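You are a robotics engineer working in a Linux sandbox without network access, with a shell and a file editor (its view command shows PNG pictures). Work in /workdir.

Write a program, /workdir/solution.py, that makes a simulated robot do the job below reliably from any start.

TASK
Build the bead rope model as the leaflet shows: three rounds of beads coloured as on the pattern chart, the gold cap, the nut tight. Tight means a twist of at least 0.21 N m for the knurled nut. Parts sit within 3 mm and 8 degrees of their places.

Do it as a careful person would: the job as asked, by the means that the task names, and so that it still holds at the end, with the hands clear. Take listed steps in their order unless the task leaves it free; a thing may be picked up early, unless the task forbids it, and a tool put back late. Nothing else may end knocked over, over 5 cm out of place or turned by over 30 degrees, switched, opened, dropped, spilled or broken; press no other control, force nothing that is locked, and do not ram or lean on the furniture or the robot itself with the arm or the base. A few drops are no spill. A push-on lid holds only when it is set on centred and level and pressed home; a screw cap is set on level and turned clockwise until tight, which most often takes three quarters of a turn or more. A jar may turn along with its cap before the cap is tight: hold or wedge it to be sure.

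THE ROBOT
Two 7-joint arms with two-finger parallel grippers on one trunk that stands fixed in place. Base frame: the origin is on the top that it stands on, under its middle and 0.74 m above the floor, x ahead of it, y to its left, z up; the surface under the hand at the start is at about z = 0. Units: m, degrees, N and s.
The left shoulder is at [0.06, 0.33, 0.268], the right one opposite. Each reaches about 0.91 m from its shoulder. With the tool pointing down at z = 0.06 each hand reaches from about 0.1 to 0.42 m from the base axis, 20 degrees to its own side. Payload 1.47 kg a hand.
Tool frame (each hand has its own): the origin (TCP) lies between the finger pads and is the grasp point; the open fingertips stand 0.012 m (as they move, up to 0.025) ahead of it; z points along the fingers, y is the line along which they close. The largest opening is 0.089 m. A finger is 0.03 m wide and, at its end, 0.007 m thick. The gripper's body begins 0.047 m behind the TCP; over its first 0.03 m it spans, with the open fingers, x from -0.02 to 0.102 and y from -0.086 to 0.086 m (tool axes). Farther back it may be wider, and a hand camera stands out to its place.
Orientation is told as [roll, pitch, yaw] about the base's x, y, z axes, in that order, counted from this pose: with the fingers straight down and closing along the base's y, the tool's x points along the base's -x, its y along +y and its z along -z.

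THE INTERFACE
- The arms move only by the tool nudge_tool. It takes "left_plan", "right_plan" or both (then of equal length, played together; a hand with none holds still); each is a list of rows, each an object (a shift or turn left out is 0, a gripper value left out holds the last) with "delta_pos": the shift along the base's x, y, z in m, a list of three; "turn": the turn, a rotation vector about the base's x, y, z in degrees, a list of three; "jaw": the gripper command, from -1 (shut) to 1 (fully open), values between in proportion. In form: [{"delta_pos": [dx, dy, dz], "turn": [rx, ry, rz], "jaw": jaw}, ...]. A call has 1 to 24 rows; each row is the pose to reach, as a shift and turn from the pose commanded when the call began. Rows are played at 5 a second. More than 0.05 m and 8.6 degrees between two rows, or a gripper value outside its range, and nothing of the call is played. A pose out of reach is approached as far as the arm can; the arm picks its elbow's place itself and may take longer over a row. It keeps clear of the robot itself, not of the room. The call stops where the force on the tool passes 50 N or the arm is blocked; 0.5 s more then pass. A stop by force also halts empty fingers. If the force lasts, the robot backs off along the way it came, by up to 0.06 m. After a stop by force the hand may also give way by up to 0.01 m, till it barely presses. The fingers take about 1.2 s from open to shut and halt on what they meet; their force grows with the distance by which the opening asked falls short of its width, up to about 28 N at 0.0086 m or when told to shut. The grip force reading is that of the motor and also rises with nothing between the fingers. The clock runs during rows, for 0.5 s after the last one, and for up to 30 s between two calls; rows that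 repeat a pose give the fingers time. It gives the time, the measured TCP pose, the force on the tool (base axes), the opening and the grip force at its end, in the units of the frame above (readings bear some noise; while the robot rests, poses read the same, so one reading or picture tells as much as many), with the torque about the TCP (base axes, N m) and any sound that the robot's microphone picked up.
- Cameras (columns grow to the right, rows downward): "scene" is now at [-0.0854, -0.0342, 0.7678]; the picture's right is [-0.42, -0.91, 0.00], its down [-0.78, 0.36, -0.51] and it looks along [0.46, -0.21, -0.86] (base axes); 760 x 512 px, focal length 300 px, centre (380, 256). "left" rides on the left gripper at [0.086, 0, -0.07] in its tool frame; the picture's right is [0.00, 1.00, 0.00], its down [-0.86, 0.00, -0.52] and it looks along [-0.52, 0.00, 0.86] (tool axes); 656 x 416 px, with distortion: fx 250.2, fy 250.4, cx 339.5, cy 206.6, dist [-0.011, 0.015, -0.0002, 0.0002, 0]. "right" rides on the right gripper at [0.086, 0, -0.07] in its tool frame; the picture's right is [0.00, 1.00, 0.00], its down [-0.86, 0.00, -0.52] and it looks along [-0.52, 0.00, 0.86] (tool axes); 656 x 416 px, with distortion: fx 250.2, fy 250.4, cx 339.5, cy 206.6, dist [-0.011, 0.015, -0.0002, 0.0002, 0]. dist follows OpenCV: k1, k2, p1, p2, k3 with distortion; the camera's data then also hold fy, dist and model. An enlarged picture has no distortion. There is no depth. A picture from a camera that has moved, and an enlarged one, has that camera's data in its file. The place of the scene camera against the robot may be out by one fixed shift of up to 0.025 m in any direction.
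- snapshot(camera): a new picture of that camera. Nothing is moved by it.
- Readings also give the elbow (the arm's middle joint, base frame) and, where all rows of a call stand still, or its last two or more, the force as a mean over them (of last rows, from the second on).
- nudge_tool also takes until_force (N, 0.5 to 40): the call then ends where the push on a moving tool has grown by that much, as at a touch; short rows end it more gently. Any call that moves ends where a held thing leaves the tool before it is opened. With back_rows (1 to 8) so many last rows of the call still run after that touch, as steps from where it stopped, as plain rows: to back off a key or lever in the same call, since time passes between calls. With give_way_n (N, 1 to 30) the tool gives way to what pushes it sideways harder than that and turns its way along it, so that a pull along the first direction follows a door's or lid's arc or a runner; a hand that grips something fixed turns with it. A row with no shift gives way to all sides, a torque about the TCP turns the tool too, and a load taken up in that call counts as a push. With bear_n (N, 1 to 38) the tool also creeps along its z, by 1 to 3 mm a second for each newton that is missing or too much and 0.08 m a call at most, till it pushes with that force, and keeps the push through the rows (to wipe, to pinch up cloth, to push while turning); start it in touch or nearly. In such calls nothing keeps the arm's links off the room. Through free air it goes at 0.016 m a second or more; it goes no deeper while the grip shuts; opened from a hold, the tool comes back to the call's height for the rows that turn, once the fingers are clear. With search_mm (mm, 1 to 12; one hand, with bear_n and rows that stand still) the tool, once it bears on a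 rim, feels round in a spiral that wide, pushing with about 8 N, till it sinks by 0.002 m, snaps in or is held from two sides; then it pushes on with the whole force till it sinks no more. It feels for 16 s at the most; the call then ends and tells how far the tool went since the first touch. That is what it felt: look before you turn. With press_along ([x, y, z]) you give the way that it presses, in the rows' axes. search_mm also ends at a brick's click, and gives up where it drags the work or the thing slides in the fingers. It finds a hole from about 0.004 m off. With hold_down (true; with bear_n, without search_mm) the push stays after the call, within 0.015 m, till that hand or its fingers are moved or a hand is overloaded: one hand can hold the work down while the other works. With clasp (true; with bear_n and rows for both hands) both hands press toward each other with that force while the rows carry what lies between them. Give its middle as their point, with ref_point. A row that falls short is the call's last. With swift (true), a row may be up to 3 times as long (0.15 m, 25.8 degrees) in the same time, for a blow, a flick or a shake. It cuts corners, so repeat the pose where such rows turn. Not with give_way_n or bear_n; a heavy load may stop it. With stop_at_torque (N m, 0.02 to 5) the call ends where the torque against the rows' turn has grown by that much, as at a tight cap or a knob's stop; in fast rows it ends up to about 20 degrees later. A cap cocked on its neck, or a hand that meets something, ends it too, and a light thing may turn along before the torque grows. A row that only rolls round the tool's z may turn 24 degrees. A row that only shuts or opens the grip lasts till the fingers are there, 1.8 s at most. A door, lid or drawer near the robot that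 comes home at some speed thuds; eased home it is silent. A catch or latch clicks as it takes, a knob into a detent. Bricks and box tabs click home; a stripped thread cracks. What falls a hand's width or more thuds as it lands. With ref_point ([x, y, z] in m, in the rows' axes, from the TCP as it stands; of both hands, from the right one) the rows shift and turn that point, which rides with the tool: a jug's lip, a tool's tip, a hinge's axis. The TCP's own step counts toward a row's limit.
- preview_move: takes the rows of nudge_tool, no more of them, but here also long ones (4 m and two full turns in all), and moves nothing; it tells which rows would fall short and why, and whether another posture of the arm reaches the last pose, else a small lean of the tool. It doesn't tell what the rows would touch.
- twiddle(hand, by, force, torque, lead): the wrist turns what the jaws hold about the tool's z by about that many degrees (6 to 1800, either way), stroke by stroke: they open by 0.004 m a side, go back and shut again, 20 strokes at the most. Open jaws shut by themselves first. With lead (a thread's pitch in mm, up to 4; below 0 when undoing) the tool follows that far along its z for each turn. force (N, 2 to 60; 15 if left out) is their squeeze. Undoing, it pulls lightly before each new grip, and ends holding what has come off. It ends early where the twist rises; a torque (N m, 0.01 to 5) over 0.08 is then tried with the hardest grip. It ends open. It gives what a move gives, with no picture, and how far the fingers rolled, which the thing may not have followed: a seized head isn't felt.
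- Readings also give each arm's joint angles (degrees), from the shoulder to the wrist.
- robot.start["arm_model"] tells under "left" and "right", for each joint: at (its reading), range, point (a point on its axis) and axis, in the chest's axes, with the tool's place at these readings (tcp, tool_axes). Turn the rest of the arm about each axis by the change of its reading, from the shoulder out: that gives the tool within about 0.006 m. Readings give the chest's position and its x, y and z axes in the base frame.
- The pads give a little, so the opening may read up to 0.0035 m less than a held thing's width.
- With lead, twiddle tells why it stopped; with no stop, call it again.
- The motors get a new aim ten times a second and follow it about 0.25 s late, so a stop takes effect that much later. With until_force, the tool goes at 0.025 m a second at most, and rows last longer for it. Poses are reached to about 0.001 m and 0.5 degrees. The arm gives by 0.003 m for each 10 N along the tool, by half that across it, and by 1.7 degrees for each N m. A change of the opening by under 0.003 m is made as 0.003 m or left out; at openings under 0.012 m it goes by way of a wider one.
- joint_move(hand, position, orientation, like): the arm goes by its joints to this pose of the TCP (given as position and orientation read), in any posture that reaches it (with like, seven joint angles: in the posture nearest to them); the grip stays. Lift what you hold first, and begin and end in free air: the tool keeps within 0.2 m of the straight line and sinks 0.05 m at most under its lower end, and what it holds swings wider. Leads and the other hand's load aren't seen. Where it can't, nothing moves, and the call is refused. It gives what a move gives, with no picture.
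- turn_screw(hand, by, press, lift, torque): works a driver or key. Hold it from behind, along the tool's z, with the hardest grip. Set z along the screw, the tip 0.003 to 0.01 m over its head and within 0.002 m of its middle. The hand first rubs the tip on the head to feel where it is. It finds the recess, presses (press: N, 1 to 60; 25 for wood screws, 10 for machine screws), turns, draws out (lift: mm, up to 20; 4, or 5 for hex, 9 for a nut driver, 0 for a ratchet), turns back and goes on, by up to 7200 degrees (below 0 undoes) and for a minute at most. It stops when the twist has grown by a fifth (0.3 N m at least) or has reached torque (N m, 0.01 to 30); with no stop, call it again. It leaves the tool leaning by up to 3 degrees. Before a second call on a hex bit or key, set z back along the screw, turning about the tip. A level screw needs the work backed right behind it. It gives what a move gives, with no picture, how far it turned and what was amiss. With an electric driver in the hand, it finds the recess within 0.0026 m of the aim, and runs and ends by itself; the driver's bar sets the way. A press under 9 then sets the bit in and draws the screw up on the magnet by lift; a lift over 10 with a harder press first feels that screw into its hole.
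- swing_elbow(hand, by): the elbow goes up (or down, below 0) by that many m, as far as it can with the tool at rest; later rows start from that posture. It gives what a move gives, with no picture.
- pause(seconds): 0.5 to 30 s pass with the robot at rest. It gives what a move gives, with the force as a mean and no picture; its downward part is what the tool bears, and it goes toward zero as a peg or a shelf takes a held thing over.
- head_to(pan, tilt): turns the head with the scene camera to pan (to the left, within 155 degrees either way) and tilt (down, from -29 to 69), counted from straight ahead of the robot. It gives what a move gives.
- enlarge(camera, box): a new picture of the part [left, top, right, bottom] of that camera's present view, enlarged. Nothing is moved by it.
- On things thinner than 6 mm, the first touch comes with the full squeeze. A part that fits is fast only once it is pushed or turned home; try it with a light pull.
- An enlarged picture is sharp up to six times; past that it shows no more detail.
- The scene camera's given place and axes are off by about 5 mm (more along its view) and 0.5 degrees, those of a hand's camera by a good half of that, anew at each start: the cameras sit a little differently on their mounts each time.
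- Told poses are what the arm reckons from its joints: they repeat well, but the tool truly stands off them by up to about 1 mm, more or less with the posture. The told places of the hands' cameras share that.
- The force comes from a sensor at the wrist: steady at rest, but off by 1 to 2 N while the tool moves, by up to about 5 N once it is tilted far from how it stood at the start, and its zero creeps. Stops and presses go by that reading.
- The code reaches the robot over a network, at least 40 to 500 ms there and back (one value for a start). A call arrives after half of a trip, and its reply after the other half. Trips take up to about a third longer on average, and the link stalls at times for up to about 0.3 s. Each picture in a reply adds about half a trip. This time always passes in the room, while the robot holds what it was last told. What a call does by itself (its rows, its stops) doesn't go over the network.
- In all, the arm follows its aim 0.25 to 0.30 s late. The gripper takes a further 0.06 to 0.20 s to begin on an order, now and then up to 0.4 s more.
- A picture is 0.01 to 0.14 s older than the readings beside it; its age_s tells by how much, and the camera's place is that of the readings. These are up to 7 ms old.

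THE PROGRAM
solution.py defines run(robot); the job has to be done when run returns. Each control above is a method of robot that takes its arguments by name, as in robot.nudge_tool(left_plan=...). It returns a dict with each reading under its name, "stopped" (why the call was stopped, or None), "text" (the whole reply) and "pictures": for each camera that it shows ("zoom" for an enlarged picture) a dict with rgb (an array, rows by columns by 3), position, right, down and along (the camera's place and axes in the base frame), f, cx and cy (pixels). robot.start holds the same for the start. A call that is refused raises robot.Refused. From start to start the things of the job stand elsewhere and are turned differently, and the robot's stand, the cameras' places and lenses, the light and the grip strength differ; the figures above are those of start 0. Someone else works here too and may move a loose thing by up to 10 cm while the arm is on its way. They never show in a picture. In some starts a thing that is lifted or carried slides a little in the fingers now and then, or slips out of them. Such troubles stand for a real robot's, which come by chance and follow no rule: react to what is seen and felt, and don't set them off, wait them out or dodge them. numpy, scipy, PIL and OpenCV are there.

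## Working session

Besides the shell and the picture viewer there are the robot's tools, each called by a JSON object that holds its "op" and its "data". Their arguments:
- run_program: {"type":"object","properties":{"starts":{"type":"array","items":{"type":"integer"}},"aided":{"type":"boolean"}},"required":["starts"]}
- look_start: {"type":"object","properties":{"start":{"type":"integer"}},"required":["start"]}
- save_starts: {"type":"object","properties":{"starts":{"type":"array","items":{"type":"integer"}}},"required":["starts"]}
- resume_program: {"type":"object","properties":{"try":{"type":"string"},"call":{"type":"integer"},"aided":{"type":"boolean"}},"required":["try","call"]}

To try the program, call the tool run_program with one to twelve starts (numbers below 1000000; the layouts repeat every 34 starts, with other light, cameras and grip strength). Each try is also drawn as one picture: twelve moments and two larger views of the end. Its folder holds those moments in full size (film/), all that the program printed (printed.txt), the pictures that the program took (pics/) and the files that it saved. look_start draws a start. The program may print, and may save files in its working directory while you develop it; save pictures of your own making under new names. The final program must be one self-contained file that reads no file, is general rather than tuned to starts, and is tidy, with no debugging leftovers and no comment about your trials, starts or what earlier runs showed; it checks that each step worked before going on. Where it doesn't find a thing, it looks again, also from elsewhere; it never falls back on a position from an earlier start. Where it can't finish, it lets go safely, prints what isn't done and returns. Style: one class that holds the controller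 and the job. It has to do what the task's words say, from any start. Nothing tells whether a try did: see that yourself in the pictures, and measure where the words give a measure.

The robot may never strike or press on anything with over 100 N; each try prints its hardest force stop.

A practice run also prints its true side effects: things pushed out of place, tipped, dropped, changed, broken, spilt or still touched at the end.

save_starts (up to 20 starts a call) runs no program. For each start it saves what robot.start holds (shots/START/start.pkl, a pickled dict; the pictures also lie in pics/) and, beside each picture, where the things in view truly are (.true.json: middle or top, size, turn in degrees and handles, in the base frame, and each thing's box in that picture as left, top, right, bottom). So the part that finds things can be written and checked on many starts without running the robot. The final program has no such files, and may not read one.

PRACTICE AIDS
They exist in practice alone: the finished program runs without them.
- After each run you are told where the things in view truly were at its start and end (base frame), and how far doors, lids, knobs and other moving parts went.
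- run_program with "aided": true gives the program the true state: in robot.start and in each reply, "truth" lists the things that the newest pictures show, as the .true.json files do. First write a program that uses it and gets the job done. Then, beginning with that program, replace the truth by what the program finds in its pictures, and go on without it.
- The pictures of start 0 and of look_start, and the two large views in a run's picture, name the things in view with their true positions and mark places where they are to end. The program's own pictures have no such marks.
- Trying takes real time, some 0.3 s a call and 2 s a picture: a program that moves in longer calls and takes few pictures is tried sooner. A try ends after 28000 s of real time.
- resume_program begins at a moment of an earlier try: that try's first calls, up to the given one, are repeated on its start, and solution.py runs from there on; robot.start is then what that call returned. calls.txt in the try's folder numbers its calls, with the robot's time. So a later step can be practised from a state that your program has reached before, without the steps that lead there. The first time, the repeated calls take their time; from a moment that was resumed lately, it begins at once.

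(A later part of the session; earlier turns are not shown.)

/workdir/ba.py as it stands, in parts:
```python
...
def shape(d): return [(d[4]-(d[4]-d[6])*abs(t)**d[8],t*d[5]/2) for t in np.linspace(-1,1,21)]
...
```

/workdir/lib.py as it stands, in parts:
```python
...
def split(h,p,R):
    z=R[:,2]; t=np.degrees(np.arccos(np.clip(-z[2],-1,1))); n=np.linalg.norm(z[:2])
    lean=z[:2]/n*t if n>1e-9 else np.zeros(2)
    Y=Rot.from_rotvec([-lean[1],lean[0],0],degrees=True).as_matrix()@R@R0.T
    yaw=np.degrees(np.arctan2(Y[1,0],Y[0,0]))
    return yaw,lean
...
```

{"op": "run_program", "data": {"starts": [20400,20401,20402,20403,20404,20405,20406,20407,20408,20409,20410,20411]}}

```text
start 20400: the program ran to its end; ended at 1301 s after 921 calls; force stops 0; side effects: none; picture: runs/042_start20400/film.png
truly, at the start (base frame, m): pin stand middle [0.485, -0.253, 0.068], turned 133.0 degrees; pink model bead middle [0.567, -0.359, 0.011], turned 110.0 degrees; yellow model bead middle [0.594, -0.566, 0.011], turned -127.0 degrees; teal model bead middle [0.651, -0.453, 0.011], turned 54.0 degrees; pink model bead middle [0.403, -0.163, 0.011], turned 133.0 degrees; yellow model bead middle [0.206, -0.226, 0.011], turned 107.0 degrees; teal model bead middle [0.816, -0.461, 0.011], turned -133.0 degrees; teal model bead middle [0.592, -0.204, 0.011], turned -47.0 degrees; pink model bead middle [0.538, -0.506, 0.011], turned 1.0 degrees; yellow model bead middle [0.155, -0.257, 0.011], turned -147.0 degrees; teal model bead middle [0.363, -0.439, 0.011], turned -64.0 degrees; pink model bead middle [0.27, -0.355, 0.011], turned -63.0 degrees; yellow model bead middle [0.386, -0.548, 0.011], turned 101.0 degrees; yellow model bead middle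 [0.7, -0.295, 0.011], turned 128.0 degrees; teal model bead middle [0.287, -0.248, 0.011], turned 174.0 degrees; pink model bead middle [0.65, -0.386, 0.011], turned -137.0 degrees
truly, at the end (base frame, m): pin stand middle [0.485, -0.253, 0.068], turned 133.0 degrees; pink model bead middle [0.516, -0.245, 0.059], turned 125.0 degrees; yellow model bead middle [0.495, -0.221, 0.059], turned -74.0 degrees; teal model bead middle [0.453, -0.26, 0.081], turned 76.0 degrees; pink model bead middle [0.507, -0.276, 0.037], turned 102.0 degrees; yellow model bead middle [0.508, -0.276, 0.081], turned -154.0 degrees; teal model bead middle [0.518, -0.245, 0.081], turned -128.0 degrees; teal model bead middle [0.476, -0.284, 0.037], turned -41.0 degrees; pink model bead middle [0.453, -0.26, 0.059], turned 31.0 degrees; yellow model bead middle [0.463, -0.229, 0.081], turned 12.0 degrees; teal model bead middle [0.463, -0.228, 0.059], turned -23.0 degrees; pink model bead middle [0.495, -0.221, 0.081], turned -45.0 degrees; yellow model bead middle [0.517, -0.244, 0.037], turned 168.0 degrees; yellow model bead middle [0.453, -0.26, 0.037], turned 143.0 degrees; teal model bead middle [0.507, -0.276, 0.059], turned 176.0 degrees; pink model bead middle [0.462, -0.228, 0.037], turned -129.0 degrees
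Trying again: a part slipped out of the fingers
Trying again: a part slipped out of the fingers
The bead rope model is built and its nut is tight: it bore 0.49 N m.

start 20401: the program ran to its end; ended at 1153 s after 832 calls; force stops 0; side effects: none; picture: runs/042_start20401/film.png
truly, at the start (base frame, m): pin stand middle [0.428, -0.128, 0.068], turned -47.0 degrees; pink model bead middle [0.346, -0.518, 0.011], turned 155.0 degrees; yellow model bead middle [0.61, -0.285, 0.011], turned -57.0 degrees; teal model bead middle [0.515, -0.369, 0.011], turned -50.0 degrees; pink model bead middle [0.131, -0.204, 0.011], turned -134.0 degrees; yellow model bead middle [0.297, 0.055, 0.011], turned 169.0 degrees; teal model bead middle [0.552, -0.335, 0.011], turned 162.0 degrees; teal model bead middle [0.342, -0.226, 0.011], turned -140.0 degrees; pink model bead middle [0.67, -0.486, 0.011], turned 1.0 degrees; yellow model bead middle [0.262, -0.348, 0.011], turned 21.0 degrees; teal model bead middle [0.277, -0.251, 0.011], turned -119.0 degrees; pink model bead middle [0.46, -0.317, 0.011], turned 5.0 degrees; yellow model bead middle [0.37, -0.461, 0.011], turned -176.0 degrees; yellow model bead middle [0.507, -0.524, 0.011], turned 31.0 degrees; teal model bead middle [0.382, 0.02, 0.011], turned -167.0 degrees; pink model bead middle [0.539, -0.166, 0.011], turned 167.0 degrees
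truly, at the end (base frame, m): pin stand middle [0.428, -0.128, 0.068], turned -47.0 degrees; pink model bead middle [0.395, -0.135, 0.059], turned -151.0 degrees; yellow model bead middle [0.46, -0.12, 0.037], turned -10.0 degrees; teal model bead middle [0.396, -0.136, 0.081], turned -23.0 degrees; yellow model bead middle [0.396, -0.135, 0.037], turned 147.0 degrees; teal model bead middle [0.406, -0.104, 0.059], turned -151.0 degrees; teal model bead middle [0.419, -0.159, 0.037], turned -133.0 degrees; pink model bead middle [0.437, -0.097, 0.081], turned 91.0 degrees; yellow model bead middle [0.405, -0.105, 0.081], turned 157.0 degrees; teal model bead middle [0.451, -0.152, 0.059], turned -93.0 degrees; pink model bead middle [0.405, -0.103, 0.037], turned 50.0 degrees; yellow model bead middle [0.437, -0.097, 0.059], turned -143.0 degrees; yellow model bead middle [0.45, -0.151, 0.081], turned 108.0 degrees; teal model bead middle [0.437, -0.097, 0.037], turned 172.0 degrees; pink model bead middle [0.451, -0.152, 0.037], turned -159.0 degrees; yellow model bead middle [0.418, -0.16, 0.059], turned 97.0 degrees
Trying again: a part slipped out of the fingers
Trying again: a part slipped out of the fingers
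The bead rope model is built and its nut is tight: it bore 0.40 N m.

start 20402: the program ran to its end; ended at 1044 s after 753 calls; force stops 0; side effects: none; picture: runs/042_start20402/film.png
truly, at the start (base frame, m): pin stand middle [0.474, -0.219, 0.068], turned -45.0 degrees; pink model bead middle [0.488, -0.517, 0.011], turned -121.0 degrees; yellow model bead middle [0.388, -0.323, 0.011], turned -57.0 degrees; teal model bead middle [0.419, -0.438, 0.011], turned -37.0 degrees; pink model bead middle [0.393, -0.015, 0.011], turned -81.0 degrees; yellow model bead middle [0.281, -0.3, 0.011], turned 170.0 degrees; teal model bead middle [0.544, -0.319, 0.011], turned -128.0 degrees; teal model bead middle [0.546, -0.531, 0.011], turned 61.0 degrees; pink model bead middle [0.594, -0.176, 0.011], turned -72.0 degrees; yellow model bead middle [0.203, -0.046, 0.011], turned 107.0 degrees; teal model bead middle [0.312, -0.158, 0.011], turned 137.0 degrees; pink model bead middle [0.434, -0.061, 0.011], turned 76.0 degrees; yellow model bead middle [0.584, -0.352, 0.011], turned 162.0 degrees; yellow model bead middle [0.633, -0.28, 0.011], turned 97.0 degrees; teal model bead middle [0.566, -0.266, 0.011], turned 140.0 degrees; pink model bead middle [0.552, -0.444, 0.011], turned -151.0 degrees
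truly, at the end (base frame, m): pin stand middle [0.474, -0.219, 0.068], turned -45.0 degrees; pink model bead middle [0.482, -0.187, 0.081], turned -65.0 degrees; yellow model bead middle [0.443, -0.228, 0.037], turned -36.0 degrees; teal model bead middle [0.451, -0.196, 0.059], turned 8.0 degrees; pink model bead middle [0.451, -0.196, 0.037], turned -108.0 degrees; yellow model bead middle [0.498, -0.242, 0.081], turned -154.0 degrees; teal model bead middle [0.465, -0.251, 0.037], turned -85.0 degrees; teal model bead middle [0.506, -0.21, 0.081], turned 75.0 degrees; pink model bead middle [0.497, -0.243, 0.037], turned -20.0 degrees; yellow model bead middle [0.451, -0.196, 0.081], turned 69.0 degrees; teal model bead middle [0.483, -0.187, 0.037], turned 134.0 degrees; pink model bead middle [0.505, -0.21, 0.059], turned 52.0 degrees; yellow model bead middle [0.506, -0.21, 0.037], turned -175.0 degrees; yellow model bead middle [0.483, -0.188, 0.059], turned 116.0 degrees; teal model bead middle [0.497, -0.243, 0.059], turned 160.0 degrees; pink model bead middle [0.443, -0.228, 0.059], turned -119.0 degrees
The bead rope model is built and its nut is tight: it bore 0.51 N m.

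start 20403: the program ran to its end; ended at 1386 s after 873 calls; force stops 0; side effects: none; picture: runs/042_start20403/film.png
truly, at the start (base frame, m): pin stand middle [0.391, -0.193, 0.068], turned -130.0 degrees; pink model bead middle [0.536, -0.608, 0.011], turned 179.0 degrees; yellow model bead middle [0.344, -0.311, 0.011], turned -127.0 degrees; teal model bead middle [0.467, -0.464, 0.011], turned -17.0 degrees; pink model bead middle [0.214, -0.154, 0.011], turned 135.0 degrees; yellow model bead middle [0.168, -0.223, 0.011], turned 157.0 degrees; teal model bead middle [0.497, -0.293, 0.011], turned -131.0 degrees; teal model bead middle [0.384, -0.572, 0.011], turned 64.0 degrees; pink model bead middle [0.647, -0.491, 0.011], turned -167.0 degrees; yellow model bead middle [0.435, -0.321, 0.011], turned -172.0 degrees; teal model bead middle [0.193, -0.339, 0.011], turned 119.0 degrees; pink model bead middle [0.271, -0.098, 0.011], turned 20.0 degrees; yellow model bead middle [0.477, -0.382, 0.011], turned -143.0 degrees; yellow model bead middle [0.396, -0.432, 0.011], turned 160.0 degrees; teal model bead middle [0.206, 0.024, 0.011], turned -131.0 degrees; pink model bead middle [0.555, -0.453, 0.011], turned 66.0 degrees
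truly, at the end (base frame, m): pin stand middle [0.391, -0.193, 0.068], turned -131.0 degrees; pink model bead middle [0.37, -0.218, 0.081], turned -138.0 degrees; yellow model bead middle [0.423, -0.199, 0.037], turned -80.0 degrees; teal model bead middle [0.38, -0.162, 0.059], turned 37.0 degrees; pink model bead middle [0.359, -0.187, 0.059], turned 128.0 degrees; yellow model bead middle [0.38, -0.162, 0.081], turned 134.0 degrees; teal model bead middle [0.413, -0.167, 0.037], turned -102.0 degrees; teal model bead middle [0.358, -0.188, 0.081], turned 147.0 degrees; pink model bead middle [0.412, -0.168, 0.081], turned -152.0 degrees; yellow model bead middle [0.359, -0.187, 0.037], turned -142.0 degrees; teal model bead middle [0.423, -0.199, 0.081], turned 137.0 degrees; pink model bead middle [0.38, -0.162, 0.037], turned -1.0 degrees; yellow model bead middle [0.412, -0.168, 0.059], turned -111.0 degrees; yellow model bead middle [0.369, -0.218, 0.059], turned -171.0 degrees; pink model bead middle [0.424, -0.199, 0.059], turned 115.0 degrees; teal model bead middle [0.37, -0.218, 0.037], turned 132.0 degrees
The bead rope model is built and its nut is tight: it bore 0.42 N m.

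start 20404: the program ran to its end; ended at 1098 s after 813 calls; force stops 0; side effects: none; picture: runs/042_start20404/film.png
truly, at the start (base frame, m): pin stand middle [0.476, -0.298, 0.068], turned -140.0 degrees; pink model bead middle [0.593, -0.512, 0.011], turned 163.0 degrees; yellow model bead middle [0.392, -0.378, 0.011], turned -152.0 degrees; teal model bead middle [0.652, -0.396, 0.011], turned 48.0 degrees; pink model bead middle [0.025, -0.195, 0.011], turned 1.0 degrees; yellow model bead middle [0.314, -0.405, 0.011], turned -88.0 degrees; teal model bead middle [0.316, -0.482, 0.011], turned 66.0 degrees; teal model bead middle [0.503, -0.636, 0.011], turned -103.0 degrees; pink model bead middle [0.297, -0.295, 0.011], turned -135.0 degrees; yellow model bead middle [0.215, 0.075, 0.011], turned -161.0 degrees; teal model bead middle [0.24, 0.021, 0.011], turned 74.0 degrees; pink model bead middle [0.079, 0.05, 0.011], turned 56.0 degrees; yellow model bead middle [0.553, -0.578, 0.011], turned 91.0 degrees; yellow model bead middle [0.616, -0.314, 0.011], turned -103.0 degrees; teal model bead middle [0.519, -0.463, 0.011], turned -160.0 degrees; pink model bead middle [0.595, -0.23, 0.011], turned -178.0 degrees
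truly, at the end (base frame, m): pin stand middle [0.476, -0.298, 0.068], turned -140.0 degrees; pink model bead middle [0.501, -0.277, 0.059], turned -160.0 degrees; yellow model bead middle [0.45, -0.319, 0.037], turned -128.0 degrees; teal model bead middle [0.481, -0.33, 0.037], turned 67.0 degrees; pink model bead middle [0.481, -0.33, 0.081], turned -56.0 degrees; yellow model bead middle [0.47, -0.266, 0.059], turned -55.0 degrees; teal model bead middle [0.507, -0.309, 0.059], turned 119.0 degrees; teal model bead middle [0.451, -0.319, 0.081], turned -47.0 degrees; pink model bead middle [0.45, -0.32, 0.059], turned -119.0 degrees; yellow model bead middle [0.445, -0.287, 0.081], turned 143.0 degrees; teal model bead middle [0.501, -0.277, 0.081], turned 5.0 degrees; pink model bead middle [0.47, -0.266, 0.081], turned -99.0 degrees; yellow model bead middle [0.506, -0.31, 0.081], turned -175.0 degrees; yellow model bead middle [0.502, -0.277, 0.037], turned -69.0 degrees; teal model bead middle [0.47, -0.265, 0.037], turned -122.0 degrees; pink model bead middle [0.507, -0.309, 0.037], turned 173.0 degrees
The bead rope model is built and its nut is tight: it bore 0.51 N m.

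start 20405: the program ran to its end; ended at 1021 s after 757 calls; force stops 0; side effects: none; picture: runs/042_start20405/film.png
truly, at the start (base frame, m): pin stand middle [0.488, -0.264, 0.068], turned -62.0 degrees; pink model bead middle [0.46, -0.496, 0.011], turned 138.0 degrees; yellow model bead middle [0.673, -0.536, 0.011], turned 163.0 degrees; teal model bead middle [0.655, -0.301, 0.011], turned -53.0 degrees; pink model bead middle [0.419, -0.127, 0.011], turned 28.0 degrees; yellow model bead middle [0.296, -0.218, 0.011], turned 141.0 degrees; teal model bead middle [0.55, -0.398, 0.011], turned 14.0 degrees; teal model bead middle [0.602, -0.482, 0.011], turned 51.0 degrees; pink model bead middle [0.385, -0.363, 0.011], turned 89.0 degrees; yellow model bead middle [0.148, 0.085, 0.011], turned 7.0 degrees; teal model bead middle [0.259, 0.096, 0.011], turned 135.0 degrees; pink model bead middle [0.309, -0.424, 0.011], turned -104.0 degrees; yellow model bead middle [0.522, -0.471, 0.011], turned -80.0 degrees; yellow model bead middle [0.608, -0.35, 0.011], turned 65.0 degrees; teal model bead middle [0.302, -0.297, 0.011], turned 55.0 degrees; pink model bead middle [0.338, -0.102, 0.011], turned -63.0 degrees
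truly, at the end (base frame, m): pin stand middle [0.488, -0.264, 0.068], turned -62.0 degrees; pink model bead middle [0.505, -0.236, 0.081], turned -172.0 degrees; yellow model bead middle [0.503, -0.293, 0.081], turned -84.0 degrees; teal model bead middle [0.471, -0.291, 0.037], turned -24.0 degrees; pink model bead middle [0.472, -0.235, 0.037], turned 8.0 degrees; yellow model bead middle [0.505, -0.236, 0.059], turned 143.0 degrees; teal model bead middle [0.506, -0.236, 0.037], turned 44.0 degrees; teal model bead middle [0.455, -0.263, 0.081], turned 84.0 degrees; pink model bead middle [0.503, -0.292, 0.037], turned 126.0 degrees; yellow model bead middle [0.472, -0.235, 0.081], turned -62.0 degrees; teal model bead middle [0.52, -0.265, 0.081], turned 152.0 degrees; pink model bead middle [0.521, -0.265, 0.059], turned -53.0 degrees; yellow model bead middle [0.521, -0.265, 0.037], turned -24.0 degrees; yellow model bead middle [0.455, -0.263, 0.037], turned 89.0 degrees; teal model bead middle [0.504, -0.293, 0.059], turned 76.0 degrees; pink model bead middle [0.455, -0.263, 0.059], turned -90.0 degrees
Trying again: a part slipped out of the fingers
The bead rope model is built and its nut is tight: it bore 0.49 N m.

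start 20406: the program ran to its end; ended at 1260 s after 798 calls; force stops 0; side effects: none; picture: runs/042_start20406/film.png
truly, at the start (base frame, m): pin stand middle [0.457, -0.196, 0.068], turned 137.0 degrees; pink model bead middle [0.382, -0.462, 0.011], turned 142.0 degrees; yellow model bead middle [0.563, -0.28, 0.011], turned 28.0 degrees; teal model bead middle [0.52, -0.342, 0.011], turned -92.0 degrees; pink model bead middle [0.243, -0.051, 0.011], turned 49.0 degrees; yellow model bead middle [0.291, -0.102, 0.011], turned -86.0 degrees; teal model bead middle [0.733, -0.421, 0.011], turned 26.0 degrees; teal model bead middle [0.596, -0.449, 0.011], turned -137.0 degrees; pink model bead middle [0.638, -0.331, 0.011], turned 161.0 degrees; yellow model bead middle [0.325, -0.175, 0.011], turned -134.0 degrees; teal model bead middle [0.256, -0.145, 0.011], turned -122.0 degrees; pink model bead middle [0.105, -0.11, 0.011], turned -119.0 degrees; yellow model bead middle [0.422, -0.344, 0.011], turned 107.0 degrees; yellow model bead middle [0.516, -0.454, 0.011], turned -117.0 degrees; teal model bead middle [0.602, -0.241, 0.011], turned 166.0 degrees; pink model bead middle [0.691, -0.47, 0.011], turned 52.0 degrees
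truly, at the end (base frame, m): pin stand middle [0.457, -0.196, 0.068], turned 137.0 degrees; pink model bead middle [0.487, -0.186, 0.059], turned -154.0 degrees; yellow model bead middle [0.424, -0.205, 0.037], turned 42.0 degrees; teal model bead middle [0.464, -0.163, 0.037], turned -48.0 degrees; pink model bead middle [0.425, -0.206, 0.059], turned 8.0 degrees; yellow model bead middle [0.448, -0.228, 0.059], turned -83.0 degrees; teal model bead middle [0.488, -0.186, 0.081], turned 47.0 degrees; teal model bead middle [0.426, -0.205, 0.081], turned -114.0 degrees; pink model bead middle [0.432, -0.174, 0.037], turned -153.0 degrees; yellow model bead middle [0.487, -0.186, 0.037], turned -131.0 degrees; teal model bead middle [0.433, -0.173, 0.059], turned -167.0 degrees; yellow model bead middle [0.464, -0.163, 0.059], turned 142.0 degrees; yellow model bead middle [0.48, -0.218, 0.081], turned -66.0 degrees; teal model bead middle [0.449, -0.228, 0.037], turned -172.0 degrees; pink model bead middle [0.463, -0.164, 0.081], turned 106.0 degrees; yellow model bead middle [0.432, -0.174, 0.081], turned -47.0 degrees
The bead rope model is built and its nut is tight: it bore 0.42 N m.

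start 20407: the program ran to its end; ended at 1301 s after 817 calls; force stops 0; side effects: none; picture: runs/042_start20407/film.png
truly, at the start (base frame, m): pin stand middle [0.459, -0.252, 0.068], turned -46.0 degrees; pink model bead middle [0.442, -0.48, 0.011], turned -101.0 degrees; yellow model bead middle [0.69, -0.467, 0.011], turned -159.0 degrees; teal model bead middle [0.557, -0.414, 0.011], turned 154.0 degrees; pink model bead middle [0.53, -0.174, 0.011], turned -41.0 degrees; yellow model bead middle [0.244, 0.093, 0.011], turned 116.0 degrees; teal model bead middle [0.651, -0.396, 0.011], turned -69.0 degrees; teal model bead middle [0.491, -0.403, 0.011], turned 73.0 degrees; pink model bead middle [0.592, -0.202, 0.011], turned 81.0 degrees; yellow model bead middle [0.273, 0.031, 0.011], turned 110.0 degrees; teal model bead middle [0.374, -0.189, 0.011], turned -60.0 degrees; pink model bead middle [0.222, -0.295, 0.011], turned 112.0 degrees; yellow model bead middle [0.287, -0.225, 0.011], turned 108.0 degrees; yellow model bead middle [0.53, -0.346, 0.011], turned -51.0 degrees; teal model bead middle [0.356, -0.354, 0.011], turned -127.0 degrees; pink model bead middle [0.579, -0.299, 0.011], turned 108.0 degrees
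truly, at the end (base frame, m): pin stand middle [0.459, -0.252, 0.068], turned -47.0 degrees; pink model bead middle [0.468, -0.22, 0.081], turned -53.0 degrees; yellow model bead middle [0.45, -0.283, 0.059], turned -122.0 degrees; teal model bead middle [0.481, -0.276, 0.059], turned -167.0 degrees; pink model bead middle [0.49, -0.245, 0.059], turned -53.0 degrees; yellow model bead middle [0.436, -0.229, 0.081], turned 76.0 degrees; teal model bead middle [0.491, -0.244, 0.081], turned -56.0 degrees; teal model bead middle [0.468, -0.22, 0.037], turned 89.0 degrees; pink model bead middle [0.436, -0.228, 0.037], turned 95.0 degrees; yellow model bead middle [0.481, -0.275, 0.081], turned 64.0 degrees; teal model bead middle [0.436, -0.228, 0.059], turned -70.0 degrees; yellow model bead middle [0.491, -0.244, 0.037], turned 109.0 degrees; yellow model bead middle [0.427, -0.26, 0.037], turned -60.0 degrees; teal model bead middle [0.449, -0.283, 0.037], turned -89.0 degrees; pink model bead middle [0.481, -0.275, 0.037], turned 124.0 degrees; yellow model bead middle [0.468, -0.221, 0.059], turned 74.0 degrees
Trying again: a part slipped out of the fingers
The bead rope model is built and its nut is tight: it bore 0.44 N m.

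start 20408: the program ran to its end; ended at 1147 s after 863 calls; force stops 0; side effects: none; picture: runs/042_start20408/film.png
truly, at the start (base frame, m): pin stand middle [0.522, -0.187, 0.068], turned -128.0 degrees; pink model bead middle [0.827, -0.347, 0.011], turned 50.0 degrees; yellow model bead middle [0.605, -0.596, 0.011], turned 117.0 degrees; teal model bead middle [0.712, -0.398, 0.011], turned -97.0 degrees; pink model bead middle [0.25, -0.326, 0.011], turned 47.0 degrees; yellow model bead middle [0.165, -0.02, 0.011], turned 31.0 degrees; teal model bead middle [0.677, -0.321, 0.011], turned 136.0 degrees; teal model bead middle [0.743, -0.348, 0.011], turned 136.0 degrees; pink model bead middle [0.348, -0.387, 0.011], turned -68.0 degrees; yellow model bead middle [0.192, -0.1, 0.011], turned -53.0 degrees; teal model bead middle [0.492, -0.384, 0.011], turned 18.0 degrees; pink model bead middle [0.418, -0.32, 0.011], turned -135.0 degrees; yellow model bead middle [0.678, -0.59, 0.011], turned 108.0 degrees; yellow model bead middle [0.676, -0.448, 0.011], turned 105.0 degrees; teal model bead middle [0.271, -0.17, 0.011], turned -120.0 degrees; pink model bead middle [0.414, -0.006, 0.011], turned 102.0 degrees
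truly, at the end (base frame, m): pin stand middle [0.522, -0.187, 0.068], turned -129.0 degrees; pink model bead middle [0.501, -0.212, 0.081], turned -141.0 degrees; yellow model bead middle [0.501, -0.213, 0.059], turned 174.0 degrees; teal model bead middle [0.554, -0.191, 0.081], turned -68.0 degrees; pink model bead middle [0.542, -0.16, 0.081], turned -80.0 degrees; yellow model bead middle [0.542, -0.16, 0.059], turned -14.0 degrees; teal model bead middle [0.534, -0.216, 0.059], turned 178.0 degrees; teal model bead middle [0.489, -0.181, 0.081], turned -168.0 degrees; pink model bead middle [0.554, -0.191, 0.059], turned -23.0 degrees; yellow model bead middle [0.49, -0.182, 0.037], turned -84.0 degrees; teal model bead middle [0.542, -0.16, 0.037], turned 69.0 degrees; pink model bead middle [0.509, -0.156, 0.037], turned -94.0 degrees; yellow model bead middle [0.509, -0.156, 0.081], turned 140.0 degrees; yellow model bead middle [0.554, -0.191, 0.037], turned 164.0 degrees; teal model bead middle [0.509, -0.156, 0.059], turned -138.0 degrees; pink model bead middle [0.49, -0.182, 0.059], turned 105.0 degrees
Trying again: a part slipped out of the fingers
Trying again: a part slipped out of the fingers
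The bead rope model is built and its nut is tight: it bore 0.36 N m.

start 20409: the program ran to its end; ended at 1133 s after 770 calls; force stops 0; side effects: none; picture: runs/042_start20409/film.png
truly, at the start (base frame, m): pin stand middle [0.474, -0.219, 0.068], turned -45.0 degrees; pink model bead middle [0.561, -0.328, 0.011], turned -49.0 degrees; yellow model bead middle [0.338, -0.259, 0.011], turned 21.0 degrees; teal model bead middle [0.541, -0.64, 0.011], turned -15.0 degrees; pink model bead middle [0.121, -0.112, 0.011], turned -1.0 degrees; yellow model bead middle [0.341, -0.391, 0.011], turned 11.0 degrees; teal model bead middle [0.629, -0.409, 0.011], turned -138.0 degrees; teal model bead middle [0.591, -0.182, 0.011], turned 132.0 degrees; pink model bead middle [0.492, -0.606, 0.011], turned -66.0 degrees; yellow model bead middle [0.213, -0.213, 0.011], turned 71.0 degrees; teal model bead middle [0.396, -0.311, 0.011], turned 5.0 degrees; pink model bead middle [0.328, -0.194, 0.011], turned 53.0 degrees; yellow model bead middle [0.738, -0.438, 0.011], turned -113.0 degrees; yellow model bead middle [0.526, -0.413, 0.011], turned -77.0 degrees; teal model bead middle [0.182, -0.093, 0.011], turned 83.0 degrees; pink model bead middle [0.516, -0.477, 0.011], turned -121.0 degrees
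truly, at the end (base frame, m): pin stand middle [0.474, -0.219, 0.068], turned -45.0 degrees; pink model bead middle [0.45, -0.196, 0.037], turned -18.0 degrees; yellow model bead middle [0.442, -0.228, 0.037], turned 3.0 degrees; teal model bead middle [0.505, -0.211, 0.081], turned -10.0 degrees; yellow model bead middle [0.465, -0.252, 0.059], turned 58.0 degrees; teal model bead middle [0.497, -0.243, 0.059], turned -99.0 degrees; teal model bead middle [0.466, -0.251, 0.037], turned 126.0 degrees; pink model bead middle [0.482, -0.188, 0.081], turned 14.0 degrees; yellow model bead middle [0.45, -0.197, 0.081], turned 163.0 degrees; teal model bead middle [0.482, -0.187, 0.037], turned 53.0 degrees; pink model bead middle [0.498, -0.242, 0.037], turned 60.0 degrees; yellow model bead middle [0.497, -0.244, 0.081], turned -51.0 degrees; yellow model bead middle [0.483, -0.187, 0.059], turned -33.0 degrees; teal model bead middle [0.442, -0.228, 0.081], turned 9.0 degrees; pink model bead middle [0.442, -0.228, 0.059], turned -84.0 degrees; yellow model bead middle [0.505, -0.211, 0.037], turned -100.0 degrees
The bead rope model is built and its nut is tight: it bore 0.47 N m.

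start 20410: the program ran to its end; ended at 1228 s after 888 calls; force stops 0; side effects: none; picture: runs/042_start20410/film.png
truly, at the start (base frame, m): pin stand middle [0.388, -0.226, 0.068], turned -44.0 degrees; pink model bead middle [0.514, -0.651, 0.011], turned 92.0 degrees; yellow model bead middle [0.552, -0.225, 0.011], turned 70.0 degrees; teal model bead middle [0.772, -0.509, 0.011], turned 159.0 degrees; pink model bead middle [0.307, -0.008, 0.011], turned -21.0 degrees; yellow model bead middle [0.429, -0.077, 0.011], turned 117.0 degrees; teal model bead middle [0.429, -0.439, 0.011], turned -166.0 degrees; teal model bead middle [0.529, -0.477, 0.011], turned -124.0 degrees; pink model bead middle [0.453, -0.36, 0.011], turned 37.0 degrees; yellow model bead middle [0.173, -0.365, 0.011], turned 163.0 degrees; teal model bead middle [0.197, -0.059, 0.011], turned 82.0 degrees; pink model bead middle [0.3, -0.37, 0.011], turned -86.0 degrees; yellow model bead middle [0.541, -0.582, 0.011], turned -169.0 degrees; yellow model bead middle [0.287, -0.303, 0.011], turned -17.0 degrees; teal model bead middle [0.234, 0.038, 0.011], turned -85.0 degrees; pink model bead middle [0.373, -0.606, 0.011], turned -85.0 degrees
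truly, at the end (base frame, m): pin stand middle [0.388, -0.226, 0.068], turned -44.0 degrees; yellow model bead middle [0.419, -0.216, 0.037], turned 122.0 degrees; teal model bead middle [0.357, -0.236, 0.081], turned -6.0 degrees; pink model bead middle [0.356, -0.236, 0.059], turned -81.0 degrees; yellow model bead middle [0.395, -0.195, 0.059], turned 8.0 degrees; teal model bead middle [0.364, -0.204, 0.059], turned -103.0 degrees; teal model bead middle [0.381, -0.258, 0.037], turned -85.0 degrees; pink model bead middle [0.413, -0.25, 0.037], turned 59.0 degrees; yellow model bead middle [0.364, -0.204, 0.081], turned -152.0 degrees; teal model bead middle [0.396, -0.194, 0.037], turned 44.0 degrees; pink model bead middle [0.364, -0.203, 0.037], turned -15.0 degrees; yellow model bead middle [0.356, -0.235, 0.037], turned -8.0 degrees; teal model bead middle [0.412, -0.25, 0.059], turned -115.0 degrees; pink model bead middle [0.396, -0.195, 0.081], turned -7.0 degrees; yellow model bead middle [0.412, -0.249, 0.081], turned 115.0 degrees; teal model bead middle [0.42, -0.218, 0.081], turned -2.0 degrees
Trying again: a part slipped out of the fingers
The bead rope model is built and its nut is tight: it bore 0.60 N m.

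start 20411: the program ran to its end; ended at 1247 s after 831 calls; force stops 0; side effects: none; picture: runs/042_start20411/film.png
truly, at the start (base frame, m): pin stand middle [0.481, -0.252, 0.068], turned -135.0 degrees; pink model bead middle [0.263, -0.23, 0.011], turned 96.0 degrees; yellow model bead middle [0.414, -0.398, 0.011], turned -11.0 degrees; teal model bead middle [0.653, -0.498, 0.011], turned -52.0 degrees; pink model bead middle [0.321, -0.201, 0.011], turned -26.0 degrees; yellow model bead middle [0.216, -0.077, 0.011], turned 55.0 degrees; teal model bead middle [0.276, -0.444, 0.011], turned 23.0 degrees; teal model bead middle [0.227, -0.164, 0.011], turned -18.0 degrees; pink model bead middle [0.336, -0.416, 0.011], turned 81.0 degrees; yellow model bead middle [0.153, -0.046, 0.011], turned 173.0 degrees; teal model bead middle [0.155, -0.127, 0.011], turned -81.0 degrees; pink model bead middle [0.202, -0.356, 0.011], turned -140.0 degrees; yellow model bead middle [0.614, -0.194, 0.011], turned -114.0 degrees; yellow model bead middle [0.361, -0.3, 0.011], turned -8.0 degrees; teal model bead middle [0.219, 0.019, 0.011], turned -81.0 degrees; pink model bead middle [0.492, -0.511, 0.011], turned 119.0 degrees
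truly, at the end (base frame, m): pin stand middle [0.481, -0.252, 0.068], turned -135.0 degrees; yellow model bead middle [0.504, -0.229, 0.037], turned 26.0 degrees; teal model bead middle [0.449, -0.245, 0.059], turned -7.0 degrees; pink model bead middle [0.513, -0.26, 0.037], turned -38.0 degrees; yellow model bead middle [0.489, -0.285, 0.059], turned 28.0 degrees; teal model bead middle [0.513, -0.261, 0.059], turned 78.0 degrees; teal model bead middle [0.489, -0.285, 0.037], turned -43.0 degrees; pink model bead middle [0.449, -0.244, 0.037], turned 127.0 degrees; yellow model bead middle [0.512, -0.261, 0.081], turned 127.0 degrees; pink model bead middle [0.49, -0.284, 0.081], turned -91.0 degrees; yellow model bead middle [0.472, -0.221, 0.059], turned -143.0 degrees; yellow model bead middle [0.458, -0.276, 0.037], turned 21.0 degrees; teal model bead middle [0.504, -0.229, 0.081], turned -126.0 degrees; pink model bead middle [0.505, -0.229, 0.059], turned 162.0 degrees; teal model bead middle [0.471, -0.22, 0.037], turned -147.0 degrees; pink model bead middle [0.472, -0.221, 0.081], turned -46.0 degrees
The bead rope model is built and its nut is tight: it bore 0.51 N m.
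```

```bash
cd /workdir && cat > t53.py <<'E'
import sys,glob,numpy as np,cv2
from PIL import Image
run=sys.argv[1]; ims=[]
for d in sorted(glob.glob('runs/%s_start*'%run)):
    f=max(glob.glob(d+'/pics/*_zoom.png'),key=lambda s:int(s.split('/')[-1].split('_')[0]))
    im=np.array(Image.open(f).convert('RGB')); h,w=im.shape[:2]
    im=im[:,(w-h)//2:(w+h)//2]; im=cv2.resize(im,(300,300),interpolation=cv2.INTER_AREA)
    im=np.uint8(255*(im/255)**0.75).copy()
    cv2.putText(im,d.split('start')[1],(4,18),0,0.6,(0,0,0),3); cv2.putText(im,d.split('start')[1],(4,18),0,0.6,(255,255,255),1)
    ims.append(im)
while len(ims)%4: ims.append(ims[0]*0)
Image.fromarray(np.vstack([np.hstack(ims[i:i+4]) for i in range(0,len(ims),4)])).save('v/a.png')
E
rm -f v/a.png; python3 t53.py 042
```

```text
(no output)
```

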